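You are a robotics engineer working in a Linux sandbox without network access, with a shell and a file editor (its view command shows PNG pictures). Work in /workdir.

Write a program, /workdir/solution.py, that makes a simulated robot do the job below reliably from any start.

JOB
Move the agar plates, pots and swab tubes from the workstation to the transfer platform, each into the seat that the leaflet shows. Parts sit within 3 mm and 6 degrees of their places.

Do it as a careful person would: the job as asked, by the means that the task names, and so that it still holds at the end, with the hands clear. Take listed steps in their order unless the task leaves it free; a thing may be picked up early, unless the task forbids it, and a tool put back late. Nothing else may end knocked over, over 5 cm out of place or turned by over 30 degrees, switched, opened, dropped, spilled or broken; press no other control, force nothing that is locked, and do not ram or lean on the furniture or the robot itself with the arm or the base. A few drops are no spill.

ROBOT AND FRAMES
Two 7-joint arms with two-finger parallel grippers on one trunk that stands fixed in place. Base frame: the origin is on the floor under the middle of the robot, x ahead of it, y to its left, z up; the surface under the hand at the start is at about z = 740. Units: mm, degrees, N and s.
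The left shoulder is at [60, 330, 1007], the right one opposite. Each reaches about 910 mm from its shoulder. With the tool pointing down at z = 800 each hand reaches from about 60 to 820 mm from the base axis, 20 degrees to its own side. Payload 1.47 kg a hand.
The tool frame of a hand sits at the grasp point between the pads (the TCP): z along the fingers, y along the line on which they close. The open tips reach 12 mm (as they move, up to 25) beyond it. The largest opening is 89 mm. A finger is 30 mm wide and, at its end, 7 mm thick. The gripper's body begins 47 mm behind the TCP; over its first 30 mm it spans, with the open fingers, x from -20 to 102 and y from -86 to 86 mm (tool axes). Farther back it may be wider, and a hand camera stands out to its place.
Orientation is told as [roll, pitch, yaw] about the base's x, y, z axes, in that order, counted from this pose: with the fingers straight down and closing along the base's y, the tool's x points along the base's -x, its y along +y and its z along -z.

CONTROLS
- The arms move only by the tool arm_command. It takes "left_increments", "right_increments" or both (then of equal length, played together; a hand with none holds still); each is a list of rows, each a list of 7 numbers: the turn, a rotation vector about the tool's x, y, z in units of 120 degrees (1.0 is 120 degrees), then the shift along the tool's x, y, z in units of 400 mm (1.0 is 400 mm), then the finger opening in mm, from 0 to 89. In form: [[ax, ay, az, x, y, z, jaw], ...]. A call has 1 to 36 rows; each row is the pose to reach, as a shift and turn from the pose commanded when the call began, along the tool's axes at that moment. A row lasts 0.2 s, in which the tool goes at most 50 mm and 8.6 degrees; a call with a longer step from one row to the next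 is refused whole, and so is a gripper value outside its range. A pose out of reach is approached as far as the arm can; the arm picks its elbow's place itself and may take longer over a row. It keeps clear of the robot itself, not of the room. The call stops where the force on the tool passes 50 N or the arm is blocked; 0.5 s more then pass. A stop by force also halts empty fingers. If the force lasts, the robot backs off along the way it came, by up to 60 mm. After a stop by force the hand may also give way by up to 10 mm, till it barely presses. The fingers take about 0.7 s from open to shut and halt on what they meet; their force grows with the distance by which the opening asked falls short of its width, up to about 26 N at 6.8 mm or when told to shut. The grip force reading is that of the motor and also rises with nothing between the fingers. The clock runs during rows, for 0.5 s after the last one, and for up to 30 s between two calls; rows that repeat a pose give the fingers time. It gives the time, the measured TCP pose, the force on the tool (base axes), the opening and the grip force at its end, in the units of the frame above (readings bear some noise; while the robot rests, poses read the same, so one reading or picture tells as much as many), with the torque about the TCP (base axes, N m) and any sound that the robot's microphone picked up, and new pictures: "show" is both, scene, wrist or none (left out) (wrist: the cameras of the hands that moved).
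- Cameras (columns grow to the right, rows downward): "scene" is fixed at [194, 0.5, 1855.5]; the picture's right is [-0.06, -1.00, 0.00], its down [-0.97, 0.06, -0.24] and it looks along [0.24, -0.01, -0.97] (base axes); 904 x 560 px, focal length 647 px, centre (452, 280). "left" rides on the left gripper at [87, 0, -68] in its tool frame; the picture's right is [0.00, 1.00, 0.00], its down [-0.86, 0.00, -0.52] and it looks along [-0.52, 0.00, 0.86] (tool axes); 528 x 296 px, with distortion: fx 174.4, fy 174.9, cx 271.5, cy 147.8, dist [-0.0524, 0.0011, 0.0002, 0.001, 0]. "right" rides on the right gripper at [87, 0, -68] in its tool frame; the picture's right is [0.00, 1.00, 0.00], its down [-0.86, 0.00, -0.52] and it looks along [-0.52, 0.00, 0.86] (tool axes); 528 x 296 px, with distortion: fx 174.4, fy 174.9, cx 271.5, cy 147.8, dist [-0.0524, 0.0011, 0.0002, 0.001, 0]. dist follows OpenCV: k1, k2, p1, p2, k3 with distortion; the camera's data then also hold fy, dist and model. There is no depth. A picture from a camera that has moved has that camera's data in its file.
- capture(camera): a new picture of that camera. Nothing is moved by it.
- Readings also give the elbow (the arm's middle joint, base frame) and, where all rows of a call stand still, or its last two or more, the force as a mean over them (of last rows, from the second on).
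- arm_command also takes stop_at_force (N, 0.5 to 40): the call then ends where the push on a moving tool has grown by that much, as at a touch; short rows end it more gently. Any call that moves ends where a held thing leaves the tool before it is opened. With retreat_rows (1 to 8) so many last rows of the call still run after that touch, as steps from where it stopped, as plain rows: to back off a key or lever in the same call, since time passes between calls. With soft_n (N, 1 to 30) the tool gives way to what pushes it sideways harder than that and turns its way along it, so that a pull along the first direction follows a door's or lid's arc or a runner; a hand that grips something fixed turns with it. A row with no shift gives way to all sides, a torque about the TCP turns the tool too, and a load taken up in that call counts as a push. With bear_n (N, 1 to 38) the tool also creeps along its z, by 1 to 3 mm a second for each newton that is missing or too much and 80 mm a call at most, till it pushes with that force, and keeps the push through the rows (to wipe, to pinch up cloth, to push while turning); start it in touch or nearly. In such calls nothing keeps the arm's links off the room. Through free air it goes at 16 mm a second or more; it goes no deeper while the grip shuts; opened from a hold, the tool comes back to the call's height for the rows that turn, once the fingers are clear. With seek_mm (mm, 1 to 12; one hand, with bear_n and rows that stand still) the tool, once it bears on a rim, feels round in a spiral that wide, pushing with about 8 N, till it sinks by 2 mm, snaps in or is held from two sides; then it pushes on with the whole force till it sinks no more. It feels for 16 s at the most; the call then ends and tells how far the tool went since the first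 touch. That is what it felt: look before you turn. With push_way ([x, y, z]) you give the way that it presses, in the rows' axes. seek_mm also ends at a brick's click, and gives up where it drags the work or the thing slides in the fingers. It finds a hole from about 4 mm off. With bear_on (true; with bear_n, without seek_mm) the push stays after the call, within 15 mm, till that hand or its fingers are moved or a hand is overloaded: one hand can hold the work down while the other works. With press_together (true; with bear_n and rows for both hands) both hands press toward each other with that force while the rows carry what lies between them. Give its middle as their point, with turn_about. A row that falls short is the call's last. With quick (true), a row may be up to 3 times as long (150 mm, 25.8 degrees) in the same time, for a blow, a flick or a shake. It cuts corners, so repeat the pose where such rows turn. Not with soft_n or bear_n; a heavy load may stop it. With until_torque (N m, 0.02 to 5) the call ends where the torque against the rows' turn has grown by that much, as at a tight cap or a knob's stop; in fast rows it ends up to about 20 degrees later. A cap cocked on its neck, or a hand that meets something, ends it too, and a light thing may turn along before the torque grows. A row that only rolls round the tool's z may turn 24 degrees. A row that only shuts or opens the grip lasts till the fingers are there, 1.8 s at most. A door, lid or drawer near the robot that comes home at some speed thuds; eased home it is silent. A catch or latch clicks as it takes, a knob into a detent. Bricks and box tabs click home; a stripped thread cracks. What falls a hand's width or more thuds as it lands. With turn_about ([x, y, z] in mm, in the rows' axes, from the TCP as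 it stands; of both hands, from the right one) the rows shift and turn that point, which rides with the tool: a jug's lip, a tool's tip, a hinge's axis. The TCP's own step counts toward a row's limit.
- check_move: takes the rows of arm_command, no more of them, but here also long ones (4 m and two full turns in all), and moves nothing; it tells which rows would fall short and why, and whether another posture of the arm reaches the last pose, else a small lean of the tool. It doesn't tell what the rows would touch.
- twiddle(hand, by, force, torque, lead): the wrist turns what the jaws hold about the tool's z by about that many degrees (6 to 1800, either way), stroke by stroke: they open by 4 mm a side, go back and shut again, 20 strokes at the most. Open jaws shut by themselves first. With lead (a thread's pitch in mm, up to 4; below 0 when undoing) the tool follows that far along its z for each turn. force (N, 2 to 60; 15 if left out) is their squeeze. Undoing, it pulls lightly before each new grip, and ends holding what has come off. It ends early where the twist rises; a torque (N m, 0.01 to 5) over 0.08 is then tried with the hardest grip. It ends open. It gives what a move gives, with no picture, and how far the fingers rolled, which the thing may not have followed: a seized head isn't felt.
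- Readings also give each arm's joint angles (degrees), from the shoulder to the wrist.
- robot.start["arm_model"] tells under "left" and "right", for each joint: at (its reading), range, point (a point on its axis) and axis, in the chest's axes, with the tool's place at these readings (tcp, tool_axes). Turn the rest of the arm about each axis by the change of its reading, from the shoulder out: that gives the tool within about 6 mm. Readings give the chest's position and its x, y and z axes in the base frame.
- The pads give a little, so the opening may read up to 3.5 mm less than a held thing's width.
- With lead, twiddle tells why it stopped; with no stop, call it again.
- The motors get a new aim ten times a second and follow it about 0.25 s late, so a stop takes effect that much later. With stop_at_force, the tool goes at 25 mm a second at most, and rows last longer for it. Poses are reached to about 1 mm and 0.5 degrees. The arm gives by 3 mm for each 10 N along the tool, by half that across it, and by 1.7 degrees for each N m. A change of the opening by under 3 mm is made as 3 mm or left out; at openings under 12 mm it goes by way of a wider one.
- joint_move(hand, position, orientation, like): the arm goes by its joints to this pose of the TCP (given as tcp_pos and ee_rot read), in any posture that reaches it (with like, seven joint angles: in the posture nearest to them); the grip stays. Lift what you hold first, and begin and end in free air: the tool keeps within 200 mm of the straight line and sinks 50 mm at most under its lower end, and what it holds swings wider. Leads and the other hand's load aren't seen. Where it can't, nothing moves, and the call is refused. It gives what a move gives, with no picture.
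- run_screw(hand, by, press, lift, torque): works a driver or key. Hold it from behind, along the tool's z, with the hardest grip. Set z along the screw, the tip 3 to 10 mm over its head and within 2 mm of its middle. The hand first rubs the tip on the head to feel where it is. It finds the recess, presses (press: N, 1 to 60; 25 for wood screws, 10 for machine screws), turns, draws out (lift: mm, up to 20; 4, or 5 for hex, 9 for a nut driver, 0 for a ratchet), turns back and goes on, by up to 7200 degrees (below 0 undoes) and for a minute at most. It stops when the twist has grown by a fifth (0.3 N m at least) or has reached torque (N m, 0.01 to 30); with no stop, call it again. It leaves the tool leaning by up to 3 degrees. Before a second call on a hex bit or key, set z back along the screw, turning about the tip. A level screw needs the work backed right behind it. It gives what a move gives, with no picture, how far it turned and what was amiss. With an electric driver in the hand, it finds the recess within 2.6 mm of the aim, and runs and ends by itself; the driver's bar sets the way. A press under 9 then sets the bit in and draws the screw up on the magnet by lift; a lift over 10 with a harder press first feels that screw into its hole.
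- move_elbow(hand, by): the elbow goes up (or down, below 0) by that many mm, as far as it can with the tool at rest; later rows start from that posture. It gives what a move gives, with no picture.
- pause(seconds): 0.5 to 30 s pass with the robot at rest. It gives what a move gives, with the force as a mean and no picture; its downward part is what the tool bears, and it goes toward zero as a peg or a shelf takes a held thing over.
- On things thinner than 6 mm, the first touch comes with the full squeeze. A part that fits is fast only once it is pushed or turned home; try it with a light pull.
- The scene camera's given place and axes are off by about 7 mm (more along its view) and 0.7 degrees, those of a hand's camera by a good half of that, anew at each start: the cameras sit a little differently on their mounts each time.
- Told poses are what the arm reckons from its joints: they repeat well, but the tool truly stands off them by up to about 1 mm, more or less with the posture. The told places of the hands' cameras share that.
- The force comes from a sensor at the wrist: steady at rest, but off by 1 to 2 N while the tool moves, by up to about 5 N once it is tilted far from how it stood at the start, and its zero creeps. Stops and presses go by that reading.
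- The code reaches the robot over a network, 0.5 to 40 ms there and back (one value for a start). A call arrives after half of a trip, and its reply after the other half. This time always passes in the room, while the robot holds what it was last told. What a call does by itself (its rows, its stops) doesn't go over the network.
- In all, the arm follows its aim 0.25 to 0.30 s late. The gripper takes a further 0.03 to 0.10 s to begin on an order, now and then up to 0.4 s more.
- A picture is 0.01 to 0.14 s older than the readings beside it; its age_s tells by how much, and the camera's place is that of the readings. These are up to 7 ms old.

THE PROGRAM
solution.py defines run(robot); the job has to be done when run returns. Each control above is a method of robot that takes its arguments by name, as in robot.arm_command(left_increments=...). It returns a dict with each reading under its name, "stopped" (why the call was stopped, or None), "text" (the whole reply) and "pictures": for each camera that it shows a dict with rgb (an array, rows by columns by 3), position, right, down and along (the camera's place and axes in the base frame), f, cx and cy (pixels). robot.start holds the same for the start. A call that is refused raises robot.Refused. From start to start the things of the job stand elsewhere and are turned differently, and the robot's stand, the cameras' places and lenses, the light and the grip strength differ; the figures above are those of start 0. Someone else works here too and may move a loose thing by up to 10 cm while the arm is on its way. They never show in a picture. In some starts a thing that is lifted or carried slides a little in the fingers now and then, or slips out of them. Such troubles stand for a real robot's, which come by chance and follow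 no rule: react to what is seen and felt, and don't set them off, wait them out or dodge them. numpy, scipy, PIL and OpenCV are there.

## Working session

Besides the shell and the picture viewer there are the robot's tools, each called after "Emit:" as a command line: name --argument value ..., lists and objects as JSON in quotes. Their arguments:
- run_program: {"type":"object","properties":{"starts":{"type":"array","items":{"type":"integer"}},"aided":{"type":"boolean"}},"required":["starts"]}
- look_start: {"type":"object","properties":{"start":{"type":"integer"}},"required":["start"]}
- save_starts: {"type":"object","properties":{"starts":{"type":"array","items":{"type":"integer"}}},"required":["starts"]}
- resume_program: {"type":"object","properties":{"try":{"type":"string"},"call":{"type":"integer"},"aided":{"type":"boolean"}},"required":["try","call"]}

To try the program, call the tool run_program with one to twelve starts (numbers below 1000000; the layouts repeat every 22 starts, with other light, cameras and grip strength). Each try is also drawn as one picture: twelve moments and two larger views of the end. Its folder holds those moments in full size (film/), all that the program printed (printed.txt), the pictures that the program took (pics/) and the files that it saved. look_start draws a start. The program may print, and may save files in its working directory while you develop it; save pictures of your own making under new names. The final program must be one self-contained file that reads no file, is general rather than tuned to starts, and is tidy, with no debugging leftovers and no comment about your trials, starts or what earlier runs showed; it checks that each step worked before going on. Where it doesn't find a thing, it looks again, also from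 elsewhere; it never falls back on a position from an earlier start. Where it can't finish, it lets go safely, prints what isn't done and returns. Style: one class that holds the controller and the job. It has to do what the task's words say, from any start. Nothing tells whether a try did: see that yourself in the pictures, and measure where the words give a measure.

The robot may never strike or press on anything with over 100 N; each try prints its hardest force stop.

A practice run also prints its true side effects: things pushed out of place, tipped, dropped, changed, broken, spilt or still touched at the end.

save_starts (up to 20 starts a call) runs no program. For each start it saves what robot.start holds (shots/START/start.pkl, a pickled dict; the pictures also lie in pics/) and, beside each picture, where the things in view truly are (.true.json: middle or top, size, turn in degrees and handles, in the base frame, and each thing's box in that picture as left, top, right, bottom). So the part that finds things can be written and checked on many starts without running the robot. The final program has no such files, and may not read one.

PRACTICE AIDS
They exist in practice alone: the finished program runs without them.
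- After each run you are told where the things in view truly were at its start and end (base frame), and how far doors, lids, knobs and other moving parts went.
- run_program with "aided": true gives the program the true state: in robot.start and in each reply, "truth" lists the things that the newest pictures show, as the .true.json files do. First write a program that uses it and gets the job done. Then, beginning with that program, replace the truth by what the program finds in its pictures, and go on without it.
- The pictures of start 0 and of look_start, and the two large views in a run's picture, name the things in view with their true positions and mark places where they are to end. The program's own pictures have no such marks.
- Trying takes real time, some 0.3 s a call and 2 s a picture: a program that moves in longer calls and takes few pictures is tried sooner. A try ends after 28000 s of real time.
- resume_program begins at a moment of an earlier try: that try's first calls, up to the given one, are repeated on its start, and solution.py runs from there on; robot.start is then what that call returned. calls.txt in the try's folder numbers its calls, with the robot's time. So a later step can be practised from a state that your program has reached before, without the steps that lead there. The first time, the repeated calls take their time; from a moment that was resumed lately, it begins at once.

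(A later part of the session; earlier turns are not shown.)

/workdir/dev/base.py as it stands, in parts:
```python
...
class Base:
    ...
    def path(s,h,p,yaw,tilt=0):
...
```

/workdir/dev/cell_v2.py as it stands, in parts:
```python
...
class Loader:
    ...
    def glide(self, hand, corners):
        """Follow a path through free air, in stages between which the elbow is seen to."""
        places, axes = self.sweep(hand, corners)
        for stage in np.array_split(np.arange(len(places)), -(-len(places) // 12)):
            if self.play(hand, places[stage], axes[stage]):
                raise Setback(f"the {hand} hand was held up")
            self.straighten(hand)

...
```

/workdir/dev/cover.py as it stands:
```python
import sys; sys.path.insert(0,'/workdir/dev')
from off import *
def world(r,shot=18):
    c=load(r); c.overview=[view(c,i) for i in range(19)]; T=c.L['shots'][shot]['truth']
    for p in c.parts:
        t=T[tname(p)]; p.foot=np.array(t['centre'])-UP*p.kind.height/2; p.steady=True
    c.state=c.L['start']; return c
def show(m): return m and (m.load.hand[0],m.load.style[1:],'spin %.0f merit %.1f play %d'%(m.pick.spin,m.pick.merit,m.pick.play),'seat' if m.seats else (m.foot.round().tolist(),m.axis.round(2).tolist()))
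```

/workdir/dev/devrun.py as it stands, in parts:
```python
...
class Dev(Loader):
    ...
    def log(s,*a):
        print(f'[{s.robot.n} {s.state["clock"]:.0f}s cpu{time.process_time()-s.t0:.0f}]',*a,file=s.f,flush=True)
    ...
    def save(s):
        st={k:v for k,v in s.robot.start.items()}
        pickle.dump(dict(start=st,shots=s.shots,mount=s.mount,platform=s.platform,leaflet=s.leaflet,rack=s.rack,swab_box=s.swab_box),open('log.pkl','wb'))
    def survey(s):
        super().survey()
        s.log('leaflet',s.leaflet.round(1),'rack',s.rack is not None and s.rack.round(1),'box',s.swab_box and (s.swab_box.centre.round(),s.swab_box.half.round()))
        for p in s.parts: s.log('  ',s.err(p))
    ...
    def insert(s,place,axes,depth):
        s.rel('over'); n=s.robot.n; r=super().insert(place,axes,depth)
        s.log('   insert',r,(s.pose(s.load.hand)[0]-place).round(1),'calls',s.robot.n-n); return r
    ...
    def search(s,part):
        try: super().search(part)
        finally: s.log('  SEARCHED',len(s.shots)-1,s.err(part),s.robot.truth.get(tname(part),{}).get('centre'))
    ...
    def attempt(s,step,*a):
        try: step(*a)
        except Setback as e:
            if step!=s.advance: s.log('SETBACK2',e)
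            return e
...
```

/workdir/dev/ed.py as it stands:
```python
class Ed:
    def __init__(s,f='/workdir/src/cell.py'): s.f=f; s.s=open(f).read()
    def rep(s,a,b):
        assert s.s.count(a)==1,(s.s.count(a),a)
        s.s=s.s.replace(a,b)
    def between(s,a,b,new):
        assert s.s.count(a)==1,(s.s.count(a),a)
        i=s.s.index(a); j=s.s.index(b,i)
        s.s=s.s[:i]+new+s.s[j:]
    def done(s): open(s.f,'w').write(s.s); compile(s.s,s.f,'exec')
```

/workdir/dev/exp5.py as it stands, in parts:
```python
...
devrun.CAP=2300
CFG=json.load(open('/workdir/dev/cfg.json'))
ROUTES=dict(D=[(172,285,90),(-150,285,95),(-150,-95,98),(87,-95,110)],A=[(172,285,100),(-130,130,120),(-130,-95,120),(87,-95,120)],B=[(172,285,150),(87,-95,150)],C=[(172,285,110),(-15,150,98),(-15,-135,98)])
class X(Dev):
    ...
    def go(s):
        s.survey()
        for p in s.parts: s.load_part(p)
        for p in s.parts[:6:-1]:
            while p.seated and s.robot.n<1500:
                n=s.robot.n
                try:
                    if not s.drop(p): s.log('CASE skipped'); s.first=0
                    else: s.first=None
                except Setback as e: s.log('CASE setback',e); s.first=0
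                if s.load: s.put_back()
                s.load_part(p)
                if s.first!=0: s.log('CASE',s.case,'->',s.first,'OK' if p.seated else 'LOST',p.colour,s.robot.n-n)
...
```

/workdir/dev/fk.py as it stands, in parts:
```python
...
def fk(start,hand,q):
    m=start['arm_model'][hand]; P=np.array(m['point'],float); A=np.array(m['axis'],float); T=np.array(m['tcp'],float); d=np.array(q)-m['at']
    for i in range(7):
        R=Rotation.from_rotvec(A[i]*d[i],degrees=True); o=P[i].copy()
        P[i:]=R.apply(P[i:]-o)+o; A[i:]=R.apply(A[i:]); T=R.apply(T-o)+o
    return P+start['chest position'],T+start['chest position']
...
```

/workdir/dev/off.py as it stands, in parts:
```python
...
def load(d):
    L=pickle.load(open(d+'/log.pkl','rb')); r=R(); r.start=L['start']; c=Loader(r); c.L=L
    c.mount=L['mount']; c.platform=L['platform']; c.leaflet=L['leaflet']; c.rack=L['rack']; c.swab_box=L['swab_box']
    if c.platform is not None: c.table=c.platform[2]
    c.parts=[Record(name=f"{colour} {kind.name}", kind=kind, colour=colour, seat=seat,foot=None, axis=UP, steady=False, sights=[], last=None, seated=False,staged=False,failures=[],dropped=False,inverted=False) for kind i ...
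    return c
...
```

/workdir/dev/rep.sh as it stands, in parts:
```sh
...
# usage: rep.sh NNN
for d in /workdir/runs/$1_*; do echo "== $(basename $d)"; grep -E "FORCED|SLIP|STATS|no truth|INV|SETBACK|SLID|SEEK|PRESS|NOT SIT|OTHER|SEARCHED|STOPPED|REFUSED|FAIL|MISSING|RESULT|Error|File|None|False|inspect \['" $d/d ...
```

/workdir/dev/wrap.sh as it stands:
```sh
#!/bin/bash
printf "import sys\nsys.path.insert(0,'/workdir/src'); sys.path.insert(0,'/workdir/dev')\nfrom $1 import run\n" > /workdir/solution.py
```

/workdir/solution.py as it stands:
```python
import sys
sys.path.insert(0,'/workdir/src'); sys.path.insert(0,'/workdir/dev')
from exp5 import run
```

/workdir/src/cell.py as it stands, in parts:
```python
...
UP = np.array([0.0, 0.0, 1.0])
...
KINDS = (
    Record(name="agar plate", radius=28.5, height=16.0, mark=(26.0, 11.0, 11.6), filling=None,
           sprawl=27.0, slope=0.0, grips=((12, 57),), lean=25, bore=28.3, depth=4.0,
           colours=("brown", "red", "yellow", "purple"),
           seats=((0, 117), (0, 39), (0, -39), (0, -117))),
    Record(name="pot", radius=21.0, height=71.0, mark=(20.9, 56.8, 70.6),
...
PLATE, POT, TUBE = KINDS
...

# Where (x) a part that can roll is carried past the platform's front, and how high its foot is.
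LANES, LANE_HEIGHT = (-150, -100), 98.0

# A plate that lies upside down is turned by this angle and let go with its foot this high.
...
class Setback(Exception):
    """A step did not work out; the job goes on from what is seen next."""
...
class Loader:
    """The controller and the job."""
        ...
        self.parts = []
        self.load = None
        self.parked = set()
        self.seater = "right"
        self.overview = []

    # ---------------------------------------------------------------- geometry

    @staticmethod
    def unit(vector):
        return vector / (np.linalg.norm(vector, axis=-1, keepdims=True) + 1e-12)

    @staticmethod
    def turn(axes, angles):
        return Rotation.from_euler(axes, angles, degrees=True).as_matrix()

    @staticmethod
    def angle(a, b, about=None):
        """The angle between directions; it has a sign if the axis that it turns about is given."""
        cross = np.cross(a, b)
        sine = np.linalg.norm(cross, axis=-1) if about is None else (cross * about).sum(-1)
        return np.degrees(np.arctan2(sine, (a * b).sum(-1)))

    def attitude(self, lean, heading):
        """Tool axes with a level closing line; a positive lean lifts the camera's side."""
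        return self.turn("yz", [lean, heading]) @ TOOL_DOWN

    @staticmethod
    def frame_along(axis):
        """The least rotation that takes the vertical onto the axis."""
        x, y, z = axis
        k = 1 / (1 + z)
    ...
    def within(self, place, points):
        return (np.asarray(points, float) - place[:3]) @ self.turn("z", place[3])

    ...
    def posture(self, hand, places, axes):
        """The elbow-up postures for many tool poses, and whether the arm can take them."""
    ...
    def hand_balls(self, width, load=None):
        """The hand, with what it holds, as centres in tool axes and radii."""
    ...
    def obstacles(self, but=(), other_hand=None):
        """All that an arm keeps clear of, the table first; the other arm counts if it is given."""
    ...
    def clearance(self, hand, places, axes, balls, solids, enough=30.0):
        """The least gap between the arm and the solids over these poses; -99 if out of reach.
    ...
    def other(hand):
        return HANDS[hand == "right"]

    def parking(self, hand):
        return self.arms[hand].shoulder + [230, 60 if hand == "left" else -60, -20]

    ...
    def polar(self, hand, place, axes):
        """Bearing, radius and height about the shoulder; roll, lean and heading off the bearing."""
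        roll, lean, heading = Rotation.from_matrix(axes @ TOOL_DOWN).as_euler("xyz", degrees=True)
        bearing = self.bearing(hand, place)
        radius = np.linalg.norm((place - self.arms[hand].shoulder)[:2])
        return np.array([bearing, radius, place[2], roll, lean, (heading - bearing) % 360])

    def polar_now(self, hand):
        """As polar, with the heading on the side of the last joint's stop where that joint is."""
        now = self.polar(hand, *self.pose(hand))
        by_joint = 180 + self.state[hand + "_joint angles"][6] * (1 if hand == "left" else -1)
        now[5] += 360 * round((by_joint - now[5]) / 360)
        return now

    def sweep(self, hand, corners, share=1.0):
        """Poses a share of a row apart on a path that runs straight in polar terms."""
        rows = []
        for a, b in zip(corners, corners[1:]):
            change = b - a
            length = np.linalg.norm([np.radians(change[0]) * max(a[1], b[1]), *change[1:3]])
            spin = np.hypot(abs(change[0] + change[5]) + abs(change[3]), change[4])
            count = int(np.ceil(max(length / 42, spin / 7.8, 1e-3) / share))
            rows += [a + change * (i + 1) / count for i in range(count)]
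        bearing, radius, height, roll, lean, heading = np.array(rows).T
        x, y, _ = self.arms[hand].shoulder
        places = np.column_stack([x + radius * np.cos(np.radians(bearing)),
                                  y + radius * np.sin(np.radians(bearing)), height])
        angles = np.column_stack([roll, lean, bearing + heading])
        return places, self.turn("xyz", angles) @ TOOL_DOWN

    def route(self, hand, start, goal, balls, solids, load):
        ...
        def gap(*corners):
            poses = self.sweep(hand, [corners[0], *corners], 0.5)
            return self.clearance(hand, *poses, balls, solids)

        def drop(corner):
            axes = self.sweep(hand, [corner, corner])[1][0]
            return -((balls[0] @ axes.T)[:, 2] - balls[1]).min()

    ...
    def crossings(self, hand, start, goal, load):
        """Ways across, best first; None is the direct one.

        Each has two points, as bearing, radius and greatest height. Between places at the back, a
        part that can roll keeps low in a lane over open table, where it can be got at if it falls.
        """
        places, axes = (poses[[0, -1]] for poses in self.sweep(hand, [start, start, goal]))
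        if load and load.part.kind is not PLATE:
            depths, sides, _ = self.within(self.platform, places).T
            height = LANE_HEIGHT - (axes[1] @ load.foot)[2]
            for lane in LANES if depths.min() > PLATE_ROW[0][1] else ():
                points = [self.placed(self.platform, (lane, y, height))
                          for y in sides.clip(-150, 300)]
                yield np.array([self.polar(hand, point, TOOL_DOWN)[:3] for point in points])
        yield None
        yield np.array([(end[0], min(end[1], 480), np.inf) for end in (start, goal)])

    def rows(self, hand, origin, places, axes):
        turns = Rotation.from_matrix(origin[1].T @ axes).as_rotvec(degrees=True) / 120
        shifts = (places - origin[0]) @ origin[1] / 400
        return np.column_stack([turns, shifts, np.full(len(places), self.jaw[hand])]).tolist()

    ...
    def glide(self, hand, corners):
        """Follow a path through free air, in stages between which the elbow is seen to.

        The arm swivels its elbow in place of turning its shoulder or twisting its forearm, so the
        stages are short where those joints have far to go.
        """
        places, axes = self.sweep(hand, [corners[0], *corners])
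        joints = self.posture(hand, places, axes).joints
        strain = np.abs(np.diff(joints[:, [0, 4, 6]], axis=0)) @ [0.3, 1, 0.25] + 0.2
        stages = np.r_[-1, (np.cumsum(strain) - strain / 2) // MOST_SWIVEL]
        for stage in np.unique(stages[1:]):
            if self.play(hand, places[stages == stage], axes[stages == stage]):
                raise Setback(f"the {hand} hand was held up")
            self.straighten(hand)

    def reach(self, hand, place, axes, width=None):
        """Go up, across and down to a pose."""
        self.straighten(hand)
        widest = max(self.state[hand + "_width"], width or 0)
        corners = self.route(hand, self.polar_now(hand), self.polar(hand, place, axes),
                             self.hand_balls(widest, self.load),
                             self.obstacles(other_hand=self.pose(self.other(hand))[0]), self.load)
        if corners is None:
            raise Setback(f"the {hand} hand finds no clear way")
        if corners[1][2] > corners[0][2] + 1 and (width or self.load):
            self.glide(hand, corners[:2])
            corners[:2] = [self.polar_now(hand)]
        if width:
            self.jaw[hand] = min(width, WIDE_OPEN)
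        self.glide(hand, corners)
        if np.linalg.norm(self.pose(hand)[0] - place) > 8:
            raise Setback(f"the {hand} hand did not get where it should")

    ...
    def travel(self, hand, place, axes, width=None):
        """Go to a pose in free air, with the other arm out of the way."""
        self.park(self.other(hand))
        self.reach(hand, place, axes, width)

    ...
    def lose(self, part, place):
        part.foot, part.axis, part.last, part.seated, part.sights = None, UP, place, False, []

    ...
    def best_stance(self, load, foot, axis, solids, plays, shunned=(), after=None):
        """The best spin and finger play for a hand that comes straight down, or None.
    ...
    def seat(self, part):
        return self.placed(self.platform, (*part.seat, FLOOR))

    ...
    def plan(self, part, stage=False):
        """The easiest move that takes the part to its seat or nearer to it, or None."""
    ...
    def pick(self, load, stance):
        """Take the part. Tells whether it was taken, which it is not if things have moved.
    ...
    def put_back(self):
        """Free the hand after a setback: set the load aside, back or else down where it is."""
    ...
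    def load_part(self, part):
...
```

```bash
cd /workdir/dev; cat > /tmp/e.py <<'E'
from ed import *
e=Ed()
e.between("    def sweep(self, hand, corners, share=1.0):","        x, y, _ = self.arms[hand].shoulder",'''    @staticmethod
    def waypoints(corners, share=1.0):
        """Polar poses a share of a row apart, from the first corner to the last."""
        rows = [corners[0]]
        for a, b in zip(corners, corners[1:]):
            change = b - a
            length = np.linalg.norm([np.radians(change[0]) * max(a[1], b[1]), *change[1:3]])
            spin = np.hypot(abs(change[0] + change[5]) + abs(change[3]), change[4])
            count = int(np.ceil(max(length / 42, spin / 7.8, 1e-3) / share))
            rows += [a + change * (i + 1) / count for i in range(count)]
        return np.array(rows)

    def sweep(self, hand, corners, share=1.0):
        """The tool's places and axes along a path that runs straight in polar terms."""
        bearing, radius, height, roll, lean, heading = self.waypoints(corners, share).T
''')
e.rep('''            poses = self.sweep(hand, [corners[0], *corners], 0.5)
            return self.clearance(hand, *poses, balls, solids)
''','''            return self.clearance(hand, *self.sweep(hand, corners, 0.5), balls, solids)
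''')
e.rep("axes = self.sweep(hand, [corner, corner])[1][0]","axes = self.sweep(hand, [corner])[1][0]")
e.rep("self.sweep(hand, [start, start, goal]))","self.sweep(hand, [start, goal]))")
e.rep("        places, axes = self.sweep(hand, [corners[0], *corners])\n","        places, axes = self.sweep(hand, corners)\n")
e.rep('''    def rows(self, hand, origin, places, axes):''','''    def sag(self, hand, corners, balls, solids):
        """The same way, as low as is safe, so that a load has not far to fall if it slips."""
        def gap(*poses):
            return self.clearance(hand, *self.sweep(hand, poses, 0.5), balls, solids)

        start, way, goal = corners[0], self.waypoints(corners[1:-1]), corners[-1]
        low = way.copy()
        for pose, step in product(low, (32, 8, 4)):
            while gap(pose - [0, 0, step, 0, 0, 0]) > CARRYING_GAP:
                pose[2] -= step
        apart = np.abs(np.subtract.outer(*[np.arange(len(way))] * 2))
        low[[0, -1], 2] = np.maximum(low[[0, -1], 2], [start[2], goal[2]])
        low[:, 2] = np.minimum(way[:, 2], (low[:, 2] - 30 * np.maximum(apart - 1, 0)).max(1))
        if gap(*low) > 12 and gap(start, *low, goal) > min(gap(*corners), 14) - 2:
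            return [start, *low, goal]
        return corners

    def rows(self, hand, origin, places, axes):''')
e.rep('''        corners = self.route(hand, self.polar_now(hand), self.polar(hand, place, axes),
                             self.hand_balls(widest, self.load),
                             self.obstacles(other_hand=self.pose(self.other(hand))[0]), self.load)
        if corners is None:
            raise Setback(f"the {hand} hand finds no clear way")
''','''        room = (self.hand_balls(widest, self.load),
                self.obstacles(other_hand=self.pose(self.other(hand))[0]))
        corners = self.route(hand, self.polar_now(hand), self.polar(hand, place, axes), *room,
                             self.load)
        if corners is None:
            raise Setback(f"the {hand} hand finds no clear way")
        if self.load and all(part.foot is not None for part in self.parts):
            corners = self.sag(hand, corners, *room)
''')
e.rep('''# Where (x) a part that can roll is carried past the platform's front, and how high its foot is.
LANES, LANE_HEIGHT = (-150, -100), 98.0
''','''# Where (x) a part that can roll is carried past the platform's front, and how high at the most.
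LANES, LANE_HEIGHT = (-150, -100), 98.0
CARRYING_GAP = 20.0
''')
e.done()
E
PYTHONPATH=. python /tmp/e.py; grep -n "sweep(" ../src/cell.py
cat > t36.py <<'E'
from cover import *
import glob
class L(Loader):
    def route(s,*a):
        s.last=super().route(*a); s.args=a; return s.last
def cost(c,hand,cs):
    pl,ax=c.sweep(hand,cs); j=c.posture(hand,pl,ax).joints
    return len(pl),float(round((np.abs(np.diff(j[:,[0,4,6]],axis=0))@[0.3,1,0.25]+0.2).sum()/12,1))
for r in sys.argv[1].split(','):
    c=world('/workdir/runs/'+r); c.__class__=L; print(r,c.platform.round())
    for p in c.parts:
        m=c.plan(p)
        if m:
            h=m.load.hand
            def f(cs):
                pl,ax=c.sweep(h,cs); return c.within(c.platform,pl+ax@m.load.foot).round().astype(int)
            t=time.time(); sg=c.sag(h,c.last,*c.args[3:5]); t=time.time()-t
            print('  ',p.name[:9],h[0],m.load.style[1],'seat' if m.seats else 'STAGE',cost(c,h,c.last),cost(c,h,sg),'%.1fs'%t,'SAME' if sg is c.last else '',f(c.last)[:,2].mean().round(),' '.join(map(str,f(sg)[:,2])))
        p.foot=c.seat(p); p.seated=True
E
python t36.py 026_start89,026_start90,029_start98,029_start105
```

```text
415:    def sweep(self, hand, corners, share=1.0):
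427:            return self.clearance(hand, *self.sweep(hand, corners, 0.5), balls, solids)
430:            axes = self.sweep(hand, [corner])[1][0]
472:        places, axes = (poses[[0, -1]] for poses in self.sweep(hand, [start, goal]))
486:            return self.clearance(hand, *self.sweep(hand, poses, 0.5), balls, solids)
575:        places, axes = self.sweep(hand, corners)
026_start89 [ 556. -234.  740.    0.]
   purple ag r 0 seat (17, 1.3) (18, 1.3) 0.6s  112.0 42 42 42 55 68 78 88 88 88 88 88 100 100 100 100 100 97 97
   yellow ag l 15 STAGE (19, 1.6) (20, 1.7) 0.7s  108.0 40 82 97 112 112 112 112 108 93 78 60 76 80 80 80 76 61 46 45 45
   red agar  r 0 seat (9, 0.6) (8, 0.6) 0.2s  87.0 41 79 80 80 80 97 97 97
   brown aga r 25 seat (13, 3.1) (14, 3.1) 0.3s  83.0 42 42 42 30 30 40 50 50 66 89 89 95 97 97
   blue pot r 0 seat (11, 0.9) (12, 1.0) 0.2s  91.0 42 42 49 64 79 88 89 89 89 97 97 97
   orange po l 0 STAGE (19, 1.6) (21, 1.6) 0.5s  71.0 36 36 36 27 27 27 27 27 27 27 27 37 52 67 67 67 52 37 45 45 45
   green pot r 0 seat (27, 1.3) (27, 1.3) 0.6s SAME 152.0 36 76 115 155 195 235 218 201 184 167 149 132 115 98 98 98 118 137 157 176 196 215 235 201 166 131 97
   green swa r 15 seat (31, 2.6) (33, 2.7) 0.8s  88.0 42 54 54 48 30 31 31 29 28 26 25 26 26 26 26 26 26 26 26 26 26 26 26 30 44 59 74 88 91 102 102 102 97
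   black swa r 25 seat (30, 2.3) (32, 2.4) 0.8s  90.0 42 54 54 48 30 31 32 31 30 25 27 27 27 27 27 26 26 26 26 26 26 26 27 40 53 67 82 92 102 102 102 97
   pink swab r 15 seat (27, 2.3) (29, 2.3) 0.8s  87.0 42 54 54 48 30 31 31 29 28 26 25 25 25 25 25 25 25 24 24 30 44 59 74 88 91 102 102 102 97
026_start90 [ 556. -134.  740.    0.]
   purple ag l 0 STAGE (18, 1.5) (18, 1.5) 0.4s  86.0 42 63 63 63 59 43 57 71 79 79 79 79 79 71 58 45 45 45
   yellow ag r 15 seat (16, 1.2) (17, 1.2) 0.3s  91.0 42 42 42 44 51 58 73 88 88 88 88 88 89 89 97 97 97
   red agar  l 15 STAGE (21, 1.9) (21, 1.8) 0.4s  109.0 36 68 100 104 112 112 112 112 112 100 88 88 88 88 80 80 80 72 45 45 45
   brown aga r 0 seat (6, 0.3) (6, 0.3) 0.1s  80.0 42 75 78 90 97 97
   blue pot l 0 STAGE (16, 1.7) (18, 1.8) 0.4s  71.0 36 36 36 27 27 27 27 27 37 52 67 67 67 52 37 45 45 45
   orange po r 0 seat (11, 0.9) (11, 0.9) 0.2s  88.0 36 36 50 65 80 88 88 89 97 97 97
   green pot r 15 seat (12, 1.0) (13, 1.0) 0.3s  70.0 20 28 30 30 30 29 44 58 72 86 92 97 97
   green swa r 35 seat (31, 8.5) (33, 8.6) 1.0s  93.0 42 54 53 43 30 31 33 32 33 29 30 28 28 28 28 28 28 28 28 28 28 28 28 31 44 57 70 84 92 102 101 102 97
   black swa r 35 seat (30, 7.0) (32, 7.0) 1.2s  92.0 42 54 53 43 30 31 33 32 33 29 30 28 27 27 27 27 27 28 28 28 28 28 31 44 57 70 84 92 102 101 102 97
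   pink swab r 25 seat (26, 2.4) (28, 2.4) 0.9s  89.0 42 54 53 44 30 31 31 30 30 25 27 27 27 27 25 25 26 26 29 43 57 71 86 92 102 102 102 97
029_start98 [ 607. -234.  740.    0.]
   purple ag r 0 seat (12, 1.2) (14, 1.2) 0.3s  83.0 36 38 53 68 78 78 79 79 79 79 87 95 97 97
   yellow ag r 15 seat (19, 1.8) (19, 1.8) 0.6s  112.0 39 66 81 96 100 100 100 100 96 96 92 88 88 88 88 88 97 97 97
   red agar  l 0 STAGE (17, 1.3) (18, 1.3) 0.6s  103.0 36 36 40 55 70 85 100 100 100 100 84 69 54 41 28 45 45 45
   brown aga r 0 seat (8, 0.4) (9, 0.4) 0.2s  74.0 36 36 46 59 72 77 89 97 97
   blue pot r 15 seat (23, 1.7) (24, 1.7) 0.7s  81.0 41 41 41 30 27 27 27 24 24 24 23 23 23 23 22 46 61 76 92 92 92 97 97 97
   orange po r 15 seat (19, 1.2) (21, 1.7) 0.4s  91.0 35 61 87 87 91 91 91 91 91 76 61 46 47 62 77 89 89 89 97 97 97
   green pot r 15 seat (10, 1.1) (12, 1.2) 0.2s  69.0 41 41 41 29 29 42 55 68 81 89 97 97
   green swa r 25 seat (30, 3.3) (32, 3.3) 0.9s  89.0 41 53 53 47 30 31 31 30 29 25 27 27 27 27 27 26 26 26 26 26 26 26 29 43 57 71 86 92 102 102 102 97
   black swa r 35 seat (30, 6.5) (32, 6.5) 0.9s  92.0 41 53 53 47 30 31 32 32 32 29 30 28 27 27 27 27 27 28 28 28 28 28 31 44 57 70 84 92 102 101 102 97
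   pink swab r 25 seat (26, 2.4) (28, 2.4) 1.1s  88.0 41 53 53 47 30 31 31 30 29 25 27 27 27 27 25 25 26 26 29 43 57 71 86 92 102 102 102 97
029_start105 [ 556. -234.  740.    0.]
   purple ag r 0 seat (12, 1.2) (13, 1.2) 0.3s  83.0 36 36 36 47 62 77 79 79 79 79 95 97 97
   yellow ag r 15 seat (21, 2.1) (21, 2.0) 0.7s  111.0 36 36 40 44 46 61 76 76 88 100 100 100 92 88 88 88 88 88 97 97 97
   red agar  l 15 STAGE (21, 2.9) (23, 3.0) 1.0s  109.0 36 36 36 40 55 70 85 100 100 100 100 100 88 73 58 43 28 28 28 24 45 45 45
   brown aga r 0 seat (11, 0.9) (12, 0.9) 0.3s  70.0 42 42 42 29 34 49 64 76 79 90 97 97
   blue pot r 0 seat (23, 1.7) (26, 1.7) 0.6s  81.0 42 42 42 34 27 27 27 27 24 24 24 23 23 23 23 22 46 61 76 84 92 92 92 97 97 97
   orange po r 25 seat (27, 2.5) (30, 2.5) 1.0s  117.0 36 62 87 113 113 113 98 84 69 54 33 34 35 34 33 33 31 31 31 31 35 49 64 78 92 93 92 97 97 97
   green pot r 15 seat (20, 2.0) (21, 2.3) 0.5s  72.0 42 42 42 29 28 27 27 23 23 23 23 23 45 60 75 89 90 90 96 97 97
   green swa r 15 seat (31, 2.6) (33, 2.6) 1.0s  88.0 42 54 54 48 30 30 31 31 32 26 25 26 26 26 26 26 26 26 26 26 26 26 26 30 44 59 74 88 91 102 102 102 97
   black swa r 25 seat (30, 2.3) (32, 2.4) 1.0s  90.0 42 54 53 48 30 31 31 30 30 25 27 27 27 27 27 26 26 26 26 26 26 26 27 40 53 67 82 92 102 102 102 97
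   pink swab r 15 seat (27, 2.3) (29, 2.3) 0.8s  87.0 42 54 54 48 30 30 31 31 32 26 25 25 25 25 25 25 25 24 24 30 44 59 74 88 91 102 102 102 97
```

```bash
cd /workdir/dev; cat > exp6.py <<'E'
import devrun
from devrun import *
import json
CFG=json.load(open('/workdir/dev/cfg.json'))
devrun.CAP=CFG['cap']+700
class X(Dev):
    rng=np.random.default_rng(); variant=None; first=None
    def straighten(s,hand): Loader.straighten(s,hand)
    def rel(s,tag): pass
    def crossings(s,hand,start,goal,load):
        return super().crossings(hand,start,goal,None if s.variant=='direct' else load)
    def drop(s,p,home):
        p.seated=False; p.failures=[]; m=s.plan(p)
        if not m or not m.seats or not s.pick(m.load,m.pick): return False
        l=s.load; so=s.obstacles(other_hand=s.parking('left'))
        a=s.best_stance(l,home,UP,so,(18,9))
        if not a: return False
        b=s.best_stance(l,s.seat(p),UP,so,(14,8),after=a.roll)
        if not b: return False
        balls=s.hand_balls(l.width,l); name=s.variant=str(s.rng.choice(CFG['variants']))
        cs=s.route('right',s.polar('right',a.place+36*UP,a.axes),s.polar('right',b.place+(p.kind.depth+24)*UP,b.axes),balls,so,l); s.variant=None
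        if cs is None: return False
        places,axes=s.sweep('right',s.sag('right',cs,balls,so)); n=len(places)
        k=int(s.rng.integers(1,n)); idx=np.clip(np.arange(k-3,k+2),0,n-1)
        s.travel('right',places[idx[0]],axes[idx[0]])
        rows=s.rows('right',s.pose('right'),places[idx[1:]],axes[idx[1:]])
        for r in rows[2:]: r[6]=l.width+9
        s.state=s.robot.arm_command(right_increments=rows); s.jaw['right']=l.width+9
        at=s.within(s.platform,places[k]+axes[k]@l.foot)
        s.load=None; p.dropped=True; s.lose(p,s.pose('right')[0]); s.case=f'{name} {k}/{n} {at.round().astype(int).tolist()}'
        return True
    def adopt(s,p,f):
        super().adopt(p,f)
        if s.first is None: s.first=s.within(s.platform,[p.foot,p.foot+p.axis*p.kind.height]).round().astype(int).tolist()
    def go(s):
        s.survey(); todo=[p for p in s.parts if KINDS.index(p.kind) in CFG['kinds']]
        for p in list(s.parts):
            if not todo: break
            home=p.foot; s.load_part(p)
            if p in todo:
                limit=s.robot.n+(CFG['cap']-s.robot.n)/len(todo); todo.remove(p); skips=0
                while p.seated and s.robot.n<limit and skips<2:
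                    n=s.robot.n
                    try:
                        if not s.drop(p,home): s.log('CASE skipped'); s.first=0; skips+=1
                        else: s.first=None
                    except Setback as e: s.log('CASE setback',e); s.first=0
                    if s.load: s.attempt(s.put,s.seat(p),UP); p.seated=not s.load and p.foot is not None
                    if s.load: s.put_back()
                    s.load_part(p)
                    if s.first!=0: s.log('CASE',s.case,'->',s.first,'OK' if p.seated else 'LOST',p.name[:9],s.robot.n-n)
            if p.foot is None: s.parts=[q for q in s.parts if q is not p]
def run(robot):
    d=X(robot)
    try: d.go()
    except Exception: d.log(traceback.format_exc()[-500:])
    d.save()
E
sed -i 's/if p in todo:/if any(p is q for q in todo):/; s/todo.remove(p); skips=0/todo=[q for q in todo if q is not p]; skips=0/' exp6.py
echo '{"cap":1500,"kinds":[1],"variants":["lane","direct"]}' > cfg.json; ./wrap.sh exp6; python - <<'E'
import sys; sys.path.insert(0,'/workdir/dev'); sys.path.insert(0,'/workdir/src')
import exp6
E
cat > t37.py <<'E'
import glob,json,pickle,sys,numpy as np,re
seen={}
for d in sorted(glob.glob('/workdir/runs/02*')):
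    s=int(d.split('start')[1])%22
    try: L=open(d+'/dev.txt').read()
    except: continue
    m=re.findall(r'calib right \d+ True \[ *([-\d.]+) +([-\d.]+)',L)
    if not m or s in seen: continue
    P=np.array(m[-1],float); out=[]
    for c in('blue','orange','green'):
        q=re.search(r'PLAN %s pot \[ *([-\d.]+) +([-\d.]+).*\(\'(\w)'%c,L)
        if q: out.append((q[3],*(np.array([q[1],q[2]],float)-P).astype(int).tolist()))
    seen[s]=out
for s in sorted(seen): print(s,seen[s])
E
python t37.py
```

```text
0 [('l', 155, 495), ('r', -163, 402), ('r', -117, 532)]
1 [('r', -33, 292), ('l', 198, 546), ('r', 159, 47)]
2 [('l', 6, 530), ('r', -144, 222), ('l', -82, 414)]
3 [('r', 48, 183), ('l', 104, 572), ('r', 45, 386)]
4 [('l', 223, 535), ('r', -22, 223), ('r', 95, 197)]
5 [('r', 117, 292), ('l', 305, 368), ('r', 89, 542)]
6 [('r', 84, 316), ('r', 318, 349), ('r', 367, 251)]
7 [('r', 111, 333), ('r', 90, 432), ('r', -57, 531)]
8 [('l', 190, 461), ('r', 89, 319), ('l', 265, 227)]
9 [('l', 260, 387), ('r', 149, 155), ('r', -1, 376)]
10 [('r', 65, 270), ('r', 145, 73), ('r', 0, 391)]
11 [('r', -84, 561), ('l', 155, 534), ('r', -123, 109)]
12 [('l', 187, 493), ('r', 113, 315), ('l', 343, 363)]
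13 [('r', 24, 441), ('l', 276, 251), ('l', 36, 558)]
14 []
15 [('r', 135, 465), ('r', 165, 88), ('l', 324, 374)]
16 [('l', 88, 537), ('r', 141, 162), ('r', 87, 283)]
17 [('r', 78, 264), ('r', 239, 233), ('r', 73, 370)]
18 [('r', -134, 171), ('l', 347, 337), ('r', 41, 183)]
19 [('r', -154, 412), ('l', 229, 551), ('l', 356, 303)]
20 [('r', -140, 364), ('r', -21, 353), ('r', 160, 42)]
21 []
```

Emit:
run_program --starts '[98,105,104,95,91,94]' --aided true

```text
start 98: the program ran to its end; ended at 585 s after 361 calls; force stops 0; side effects: none; picture: runs/030_start98/film.png
truly, at the start (base frame, mm): brown agar plate middle [413.0, -154.0, 748.0], turned 113.0 degrees; red agar plate middle [649.0, 335.0, 748.0], turned 41.0 degrees; yellow agar plate middle [514.0, 253.0, 751.0], turned -63.0 degrees; purple agar plate middle [464.0, -36.0, 748.0], turned 0.0 degrees; green-capped pot middle [606.0, 157.0, 781.0], turned 130.0 degrees; orange-capped pot middle [751.0, -161.0, 775.0], turned 78.0 degrees; blue-capped pot middle [671.0, 36.0, 781.0], turned -137.0 degrees; pink-capped swab tube middle [779.0, 5.0, 788.0], turned -90.0 degrees; black-capped swab tube middle [779.0, 95.0, 788.0], turned -90.0 degrees; green-capped swab tube middle [779.0, 50.0, 788.0], turned -90.0 degrees
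truly, at the end (base frame, mm): brown agar plate middle [607.0, -117.0, 800.0], turned 114.0 degrees; red agar plate middle [607.0, -196.0, 800.0], turned -30.0 degrees; yellow agar plate middle [606.0, -274.0, 800.0], turned -142.0 degrees; purple agar plate middle [607.0, -352.0, 800.0], turned -40.0 degrees; green-capped pot middle [694.0, -108.0, 827.0], turned 143.0 degrees; orange-capped pot middle [694.0, -173.0, 827.0], turned 31.0 degrees; blue-capped pot middle [694.0, -234.0, 827.0], turned -157.0 degrees; pink-capped swab tube middle [779.0, 5.0, 788.0], turned -90.0 degrees; black-capped swab tube middle [779.0, 95.0, 788.0], turned -90.0 degrees; green-capped swab tube middle [779.0, 50.0, 788.0], turned -90.0 degrees; leaflet middle [920.0, -206.0, 873.0], turned -93.0 degrees

start 105: the program ran to its end; ended at 1357 s after 966 calls; force stops 0; side effects: none; picture: runs/030_start105/film.png
truly, at the start (base frame, mm): brown agar plate middle [494.0, 157.0, 754.0], turned -116.0 degrees; red agar plate middle [782.0, 315.0, 748.0], turned -44.0 degrees; yellow agar plate middle [444.0, 294.0, 748.0], turned -58.0 degrees; purple agar plate middle [377.0, -106.0, 748.0], turned -28.0 degrees; green-capped pot middle [630.0, 136.0, 781.0], turned 136.0 degrees; orange-capped pot middle [796.0, -1.0, 775.0], turned -139.0 degrees; blue-capped pot middle [635.0, 30.0, 781.0], turned -125.0 degrees; pink-capped swab tube middle [729.0, 5.0, 788.0], turned -90.0 degrees; black-capped swab tube middle [729.0, 95.0, 788.0], turned -90.0 degrees; green-capped swab tube middle [729.0, 50.0, 788.0], turned -90.0 degrees
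truly, at the end (base frame, mm): brown agar plate middle [556.0, -118.0, 800.0], turned -135.0 degrees; red agar plate middle [557.0, -196.0, 800.0], turned -134.0 degrees; yellow agar plate middle [556.0, -274.0, 800.0], turned -128.0 degrees; purple agar plate middle [557.0, -351.0, 800.0], turned -69.0 degrees; green-capped pot middle [644.0, -108.0, 827.0], turned 149.0 degrees; orange-capped pot middle [643.0, -171.0, 827.0], turned -107.0 degrees; blue-capped pot middle [644.0, -234.0, 827.0], turned -61.0 degrees; pink-capped swab tube middle [729.0, 5.0, 788.0], turned -90.0 degrees; black-capped swab tube middle [729.0, 95.0, 788.0], turned -90.0 degrees; green-capped swab tube middle [729.0, 50.0, 788.0], turned -90.0 degrees; leaflet middle [846.0, -270.0, 873.0], turned -100.0 degrees

start 104: the program ran to its end; ended at 724 s after 461 calls; force stops 0; side effects: none; picture: runs/030_start104/film.png
truly, at the start (base frame, mm): brown agar plate middle [546.0, 100.0, 754.0], turned 102.0 degrees; red agar plate middle [537.0, 220.0, 754.0], turned -87.0 degrees; yellow agar plate middle [326.0, 88.0, 748.0], turned -16.0 degrees; purple agar plate middle [638.0, 207.0, 754.0], turned 71.0 degrees; green-capped pot middle [644.0, 97.0, 781.0], turned 76.0 degrees; orange-capped pot middle [699.0, -24.0, 775.0], turned -168.0 degrees; blue-capped pot middle [646.0, 352.0, 775.0], turned 73.0 degrees; pink-capped swab tube middle [729.0, 55.0, 788.0], turned -90.0 degrees; black-capped swab tube middle [729.0, 145.0, 788.0], turned -90.0 degrees; green-capped swab tube middle [729.0, 100.0, 788.0], turned -90.0 degrees
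truly, at the end (base frame, mm): brown agar plate middle [556.0, -68.0, 800.0], turned 92.0 degrees; red agar plate middle [557.0, -145.0, 800.0], turned -107.0 degrees; yellow agar plate middle [557.0, -223.0, 800.0], turned -55.0 degrees; purple agar plate middle [558.0, -302.0, 800.0], turned 10.0 degrees; green-capped pot middle [644.0, -58.0, 827.0], turned 96.0 degrees; orange-capped pot middle [644.0, -121.0, 827.0], turned -88.0 degrees; blue-capped pot middle [644.0, -184.0, 827.0], turned -1.0 degrees; pink-capped swab tube middle [729.0, 55.0, 788.0], turned -90.0 degrees; black-capped swab tube middle [729.0, 145.0, 788.0], turned -90.0 degrees; green-capped swab tube middle [729.0, 100.0, 788.0], turned -90.0 degrees; leaflet middle [866.0, -197.0, 873.0], turned -94.0 degrees

start 95: the program ran to its end; ended at 719 s after 475 calls; force stops 0; side effects: none; picture: runs/030_start95/film.png
truly, at the start (base frame, mm): brown agar plate middle [618.0, 65.0, 754.0], turned -94.0 degrees; red agar plate middle [883.0, 203.0, 748.0], turned 146.0 degrees; yellow agar plate middle [583.0, 162.0, 754.0], turned -61.0 degrees; purple agar plate middle [333.0, 232.0, 748.0], turned -51.0 degrees; green-capped pot middle [500.0, 347.0, 775.0], turned -144.0 degrees; orange-capped pot middle [647.0, 248.0, 781.0], turned 171.0 degrees; blue-capped pot middle [669.0, 149.0, 781.0], turned -21.0 degrees; pink-capped swab tube middle [729.0, 55.0, 788.0], turned -90.0 degrees; black-capped swab tube middle [729.0, 145.0, 788.0], turned -90.0 degrees; green-capped swab tube middle [729.0, 100.0, 788.0], turned -90.0 degrees
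truly, at the end (base frame, mm): brown agar plate middle [557.0, -68.0, 800.0], turned -104.0 degrees; red agar plate middle [557.0, -146.0, 800.0], turned 15.0 degrees; yellow agar plate middle [558.0, -223.0, 800.0], turned -69.0 degrees; purple agar plate middle [558.0, -302.0, 800.0], turned -132.0 degrees; green-capped pot middle [644.0, -60.0, 827.0], turned -153.0 degrees; orange-capped pot middle [644.0, -121.0, 827.0], turned 53.0 degrees; blue-capped pot middle [645.0, -185.0, 827.0], turned -77.0 degrees; pink-capped swab tube middle [729.0, 55.0, 788.0], turned -90.0 degrees; black-capped swab tube middle [729.0, 145.0, 788.0], turned -90.0 degrees; green-capped swab tube middle [729.0, 100.0, 788.0], turned -90.0 degrees; leaflet middle [862.0, -206.0, 873.0], turned -85.0 degrees

start 91: the program ran to its end; ended at 1225 s after 842 calls; force stops 0; side effects: none; picture: runs/030_start91/film.png
truly, at the start (base frame, mm): brown agar plate middle [686.0, -11.0, 754.0], turned -174.0 degrees; red agar plate middle [750.0, 115.0, 754.0], turned 86.0 degrees; yellow agar plate middle [568.0, 196.0, 753.0], turned 12.0 degrees; purple agar plate middle [593.0, 27.0, 754.0], turned 2.0 degrees; green-capped pot middle [653.0, 102.0, 781.0], turned 7.0 degrees; orange-capped pot middle [712.0, 288.0, 775.0], turned -178.0 degrees; blue-capped pot middle [656.0, -101.0, 775.0], turned 168.0 degrees; pink-capped swab tube middle [779.0, -45.0, 788.0], turned -90.0 degrees; black-capped swab tube middle [779.0, 45.0, 788.0], turned -90.0 degrees; green-capped swab tube middle [779.0, 0.0, 788.0], turned -90.0 degrees
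truly, at the end (base frame, mm): brown agar plate middle [607.0, -169.0, 800.0], turned 175.0 degrees; red agar plate middle [607.0, -246.0, 800.0], turned 29.0 degrees; yellow agar plate middle [607.0, -324.0, 800.0], turned -83.0 degrees; purple agar plate middle [608.0, -402.0, 800.0], turned -38.0 degrees; green-capped pot middle [694.0, -159.0, 827.0], turned 16.0 degrees; orange-capped pot middle [693.0, -222.0, 827.0], turned 113.0 degrees; blue-capped pot middle [694.0, -284.0, 827.0], turned 180.0 degrees; pink-capped swab tube middle [779.0, -45.0, 788.0], turned -90.0 degrees; black-capped swab tube middle [779.0, 45.0, 788.0], turned -90.0 degrees; green-capped swab tube middle [779.0, 0.0, 788.0], turned -90.0 degrees; leaflet middle [852.0, -346.0, 873.0], turned -101.0 degrees

start 94: the program ran to its end; ended at 1209 s after 844 calls; force stops 0; side effects: none; picture: runs/030_start94/film.png
truly, at the start (base frame, mm): brown agar plate middle [684.0, -24.0, 754.0], turned -174.0 degrees; red agar plate middle [410.0, 12.0, 748.0], turned 86.0 degrees; yellow agar plate middle [603.0, 116.0, 748.0], turned 62.0 degrees; purple agar plate middle [750.0, 103.0, 748.0], turned 171.0 degrees; green-capped pot middle [923.0, -182.0, 775.0], turned -100.0 degrees; orange-capped pot middle [876.0, -85.0, 775.0], turned -24.0 degrees; blue-capped pot middle [641.0, -118.0, 781.0], turned 50.0 degrees; pink-capped swab tube middle [729.0, -195.0, 788.0], turned -90.0 degrees; black-capped swab tube middle [729.0, -105.0, 788.0], turned -90.0 degrees; green-capped swab tube middle [729.0, -150.0, 788.0], turned -90.0 degrees
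truly, at the end (base frame, mm): brown agar plate middle [558.0, -317.0, 800.0], turned 168.0 degrees; red agar plate middle [557.0, -395.0, 800.0], turned 35.0 degrees; yellow agar plate middle [558.0, -473.0, 800.0], turned 12.0 degrees; purple agar plate middle [558.0, -552.0, 800.0], turned 100.0 degrees; green-capped pot middle [941.0, -173.0, 759.0], turned -158.0 degrees; orange-capped pot middle [645.0, -372.0, 827.0], turned 35.0 degrees; blue-capped pot middle [643.0, -435.0, 827.0], turned 120.0 degrees; pink-capped swab tube middle [729.0, -195.0, 788.0], turned -90.0 degrees; black-capped swab tube middle [729.0, -105.0, 788.0], turned -90.0 degrees; green-capped swab tube middle [729.0, -150.0, 788.0], turned -90.0 degrees; leaflet middle [834.0, -484.0, 873.0], turned -85.0 degrees
```

```bash
cd /workdir; for d in runs/030_*; do echo == $d; grep -E "CASE|SLIP|SETBACK|Error|STOPPED" $d/dev.txt | sed 's/ cpu[0-9]*//' | cut -c1-170 | head -30; done
```

```text
== runs/030_start104
[240 381s] CASE skipped
[254 404s] CASE skipped
[273 434s] STOPPED arm_command stopped in row 1 (right hand): the held thing left the tool; the commanded pose is now the measured one
[273 436s] SLIP orange pot from [695. -26. 815.] at [705. -26. 859.] t 4.0 stopped in row 1
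[273 436s] SETBACK the orange pot slipped out of the fingers
[392 603s] CASE skipped
[404 627s] CASE skipped
[444 690s] CASE skipped
[456 713s] CASE skipped
== runs/030_start105
[220 337s] STOPPED arm_command stopped in row 7 (right hand): the held thing left the tool; the commanded pose is now the measured one
[220 339s] SLIP blue pot from [634.  31. 822.] at [ 477. -228.  906.] t 7.6 stopped in row 7
[220 339s] SETBACK the blue pot slipped out of the fingers
[402 582s] CASE direct 6/11 [98, 110, 89] -> [[95, 148, 67], [94, 147, 138]] OK blue pot 71
[526 745s] CASE lane 21/24 [47, 3, 98] -> [[41, 6, 72], [35, -63, 89]] OK blue pot 124
[631 885s] CASE lane 8/24 [-140, 229, 22] -> [[-183, 319, 17], [-130, 366, 22]] OK blue pot 105
[684 955s] CASE lane 9/24 [-133, 193, 22] -> [[-127, 233, 0], [-127, 233, 71]] OK blue pot 53
[808 1121s] CASE direct 3/11 [88, 225, 89] -> [[77, 205, 23], [64, 275, 28]] OK blue pot 124
[850 1180s] CASE skipped
[851 1180s] STOPPED arm_command stopped in row 1 (right hand): the held thing left the tool; the commanded pose is now the measured one
[851 1182s] SLIP orange pot from [ 644. -171.  868.] at [ 635. -140.  906.] t 2.9 stopped in row 1
[851 1182s] SETBACK2 the orange pot slipped out of the fingers
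[852 1182s] STOPPED arm_command stopped in row 1 (right hand): the held thing left the tool; the commanded pose is now the measured one
[909 1262s] CASE skipped
[949 1324s] CASE skipped
[961 1345s] CASE skipped
== runs/030_start91
[364 536s] CASE lane 23/24 [87, 0, 90] -> [[87, -6, 91], [17, 1, 77]] OK blue pot 124
[470 669s] CASE lane 18/24 [-71, 2, 92] -> [[-114, 37, 17], [-163, 89, 22]] OK blue pot 106
[525 748s] CASE direct 4/9 [71, 112, 90] -> [[70, 156, 66], [70, 156, 137]] OK blue pot 55
[532 758s] CASE setback the right hand finds no clear way
[544 781s] CASE setback the right hand finds no clear way
[607 870s] CASE lane 15/24 [-150, 0, 48] -> [[-154, 10, 0], [-154, 10, 71]] OK blue pot 58
[730 1029s] CASE lane 22/24 [87, 0, 98] -> [[34, 1, 82], [-37, -2, 81]] OK blue pot 123
[772 1102s] CASE skipped
[784 1124s] CASE skipped
[825 1188s] CASE skipped
[837 1211s] CASE skipped
== runs/030_start94
[294 450s] CASE lane 17/25 [-131, -2, 63] -> [[-153, -5, 17], [-194, -63, 22]] OK blue pot 84
[413 607s] CASE lane 14/25 [-137, 35, 22] -> [[-154, 75, 17], [-84, 80, 22]] OK blue pot 119
[424 624s] STOPPED arm_command stopped in row 8 (right hand): the held thing left the tool; the commanded pose is now the measured one
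[424 626s] SLIP blue pot from [ 642. -433.  868.] at [ 520. -118.  846.] t 9.2 stopped in row 8
[424 626s] CASE setback the blue pot slipped out of the fingers
[539 796s] STOPPED arm_command stopped in row 8 (right hand): the held thing left the tool; the commanded pose is now the measured one
[539 798s] SLIP blue pot from [ 643. -433.  868.] at [ 560. -189.  853.] t 8.0 stopped in row 8
[539 798s] CASE setback the blue pot slipped out of the fingers
[685 983s] CASE direct 11/12 [87, 0, 90] -> [[94, -11, 80], [60, 50, 90]] OK blue pot 103
[737 1053s] CASE skipped
[748 1075s] CASE skipped
[768 1107s] STOPPED arm_command stopped in row 8 (right hand): the held thing left the tool; the commanded pose is now the measured one
[768 1112s] SLIP green pot from [ 913. -184.  812.] at [ 801. -135.  916.] t 5.9 stopped in row 8
[768 1112s] SETBACK the green pot slipped out of the fingers
[812 1167s] SETBACK no way to take the green pot was found
[844 1209s] SETBACK no way to take the green pot was found
== runs/030_start95
[271 404s] CASE skipped
[273 405s] STOPPED arm_command stopped in row 14 (right hand): the held thing left the tool; the commanded pose is now the measured one
[273 409s] SLIP blue pot from [ 643. -185.  868.] at [ 575. -178.  910.] t 6.2 stopped in row 1
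[273 409s] SETBACK2 the blue pot slipped out of the fingers
[355 527s] CASE skipped
[402 597s] CASE skipped
[414 619s] CASE skipped
[458 683s] CASE skipped
[470 707s] CASE skipped
== runs/030_start98
[245 382s] CASE skipped
[257 404s] CASE skipped
[295 467s] CASE skipped
[307 491s] CASE skipped
[344 551s] CASE skipped
[356 572s] CASE skipped
```

```bash
cd /workdir/dev; cat fk.py | head -40; grep -h "straighten.*LOADED" ../runs/027_*/dev.txt | head -8; grep -h "straighten.*LOADED" ../runs/027_*/dev.txt ../runs/024_*/dev.txt | wc -l
```

```text
import sys,glob; sys.path.insert(0,'/workdir/dev')
from off import *
def fk(start,hand,q):
    m=start['arm_model'][hand]; P=np.array(m['point'],float); A=np.array(m['axis'],float); T=np.array(m['tcp'],float); d=np.array(q)-m['at']
    for i in range(7):
        R=Rotation.from_rotvec(A[i]*d[i],degrees=True); o=P[i].copy()
        P[i:]=R.apply(P[i:]-o)+o; A[i:]=R.apply(A[i:]); T=R.apply(T-o)+o
    return P+start['chest position'],T+start['chest position']
if __name__=='__main__':
    c=load('/workdir/runs/019_start52'); st=c.L['start']
    print(st['arm_model']['right']['range'], c.arms['right'])
    for q in ([53,-41,-34,138,-22,78,112],[65,-40,-37,144,-32,69,70],[67,-39,-40,143,-31,66,47],[37,-46,-38,143,-28,78,-16],[93,-26,-99,112,-16,57,-50],[107,-40,-81,154,2,11,-66]):
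        P,T=fk(st,'right',q); print(q,'elbow',P[3].round(),'wrist',P[5].round(),T.round())
    for d in sorted(glob.glob('runs/019*')):
        L=pickle.load(open(d+'/log.pkl','rb'))
        print(d[5:],[ (h[0],int(L['start'][h+'_elbow'][0]),int(min(s['st'][h+'_elbow'][0] for s in L['shots'])),int(min(s['st'][h+'_elbow'][1] for s in L['shots']))) for h in HANDS],np.round(L['start']['chest position']))
[130 184s cpu120]    straighten right [ 33.  16. -19. 117.   7.  48. 113.] [ 16.  15.  -1. 118.   0.  48. 118.] t 1.5 [-0.  0. -0.] LOADED
[148 220s cpu121]    straighten left [ 10.  12.  15. 133.   1.  36. -99.] [  21.   11.    3.  133.    5.   36. -102.] t 1.3 [-1.  0. -0.] LOADED
[171 263s cpu123]    straighten right [ 34.  14. -15. 118.   5.  48. 113.] [ 22.  13.  -3. 118.   1.  48. 116.] t 1.4 [-0.  0.  1.] LOADED
[223 372s cpu127]    straighten left [  31.    2.   15.  138.   -0.   40. -114.] [  31.    2.   15.  138.   -0.   40. -114.] t 1.2 [ 0.  0. -0.] LOADED
[246 415s cpu128]    straighten right [ 19.  26. -12.  92.   6.  62. 106.] [  9.  26.   0.  92.  -0.  61. 110.] t 1.3 [ 0. -1. -0.] LOADED
[266 447s cpu129]    straighten right [ 27.  18.  18. 113.  -6.  35.  -2.] [ 45.  17.  -1. 113.   4.  35.  -9.] t 1.4 [0. 0. 0.] LOADED
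[270 456s cpu129]    straighten right [ 28.  21. -17. 104.  21.  45. -51.] [ 12.  20.   1. 105.  12.  43. -45.] t 2.1 [-1.  0. -0.] LOADED
[297 502s cpu131]    straighten left [ 24.  52. -12.  66.  -1.  18.  15.] [ 17.  52.  -2.  65. -17.  20.  24.] t 1.4 [0. 0. 0.] LOADED
145
```

```bash
cd /workdir/dev; cat > t38.py <<'E'
from fk import *
import re
st=pickle.load(open('/workdir/runs/030_start98/log.pkl','rb'))['start']; out=[]
for f in glob.glob('/workdir/runs/02[0-7]_*/dev.txt'):
    for l in open(f):
        m=re.search(r'straighten (\w+) \[(.*?)\] \[(.*?)\].*LOADED',l)
        if m:
            a,b=[np.array(m[i].split(),float) for i in(2,3)]
            T=[fk(st,m[1],a+(b-a)*t)[1] for t in(0,.5,1)]; d=T[1]-(T[0]+T[2])/2
            out.append((*d,abs(a[2]),abs(a-b).max()))
out=np.array(out); print(len(out)); print(np.percentile(out,[0,1,10,50,90,99,100],axis=0).round(1))
E
python t38.py
cat > /tmp/e.py <<'E'
from ed import *
e=Ed()
e.rep('''        Each has two points, as bearing, radius and greatest height. Between places at the back, a
        part that can roll keeps low in a lane over open table, where it can be got at if it falls.
''','''        Each has two points, as bearing, radius and greatest height. Between places at the back, a
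        tube takes a lane over open table, where it can be got at if it falls.
''')
e.rep("if load and load.part.kind is not PLATE:\n            depths","if load and load.part.kind is TUBE:\n            depths")
e.rep('''# Where (x) a part that can roll is carried past the platform's front, and how high at the most.
LANES, LANE_HEIGHT = (-150, -100), 98.0
CARRYING_GAP = 20.0
''','''# Where (x) a tube is carried past the platform's front, and how high its foot is there at the most.
LANES, LANE_HEIGHT = (-150, -100), 98.0

# The gap that is left under a load on its way.
CARRYING_GAP = 20.0
''')
e.done()
E
PYTHONPATH=. python /tmp/e.py; python t36.py 026_start89,029_start98,029_start105,030_start94 | grep pot
```

```text
334
[[-15.  -20.7 -75.8  12.    0. ]
 [ -9.3  -3.8 -27.6  12.    0. ]
 [ -1.1  -0.5  -3.9  13.   10. ]
 [ -0.2   0.   -0.8  16.   15. ]
 [  0.    0.5   1.   26.   25. ]
 [  0.3   9.6  21.1  63.4  64.1]
 [  1.5  26.7  74.2  86.   80. ]]
   blue pot r 0 seat (11, 0.9) (12, 1.0) 0.4s  91.0 42 42 49 64 79 88 89 89 89 97 97 97
   green pot r 0 seat (9, 0.4) (9, 0.4) 0.2s  119.0 36 72 107 143 143 143 143 120 97
   blue pot r 15 seat (11, 0.9) (11, 0.9) 0.4s  96.0 41 55 70 85 88 88 91 91 97 97 97
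   green pot r 15 seat (10, 1.1) (12, 1.2) 0.4s  69.0 41 41 41 29 29 42 55 68 81 89 97 97
   blue pot r 0 seat (11, 0.8) (11, 0.8) 0.3s  96.0 42 59 74 89 89 89 88 90 97 97 97
   green pot r 15 seat (9, 1.3) (11, 1.3) 0.3s  75.0 42 42 42 30 43 56 70 83 90 97 97
   blue pot r 0 seat (11, 0.9) (13, 1.0) 0.4s  91.0 42 42 47 53 68 83 88 89 89 89 97 97 97
   green pot r 45 seat (20, 6.5) (14, 6.0) 0.7s  188.0 36 36 36 41 71 101 131 131 131 123 93 97 97 97
```

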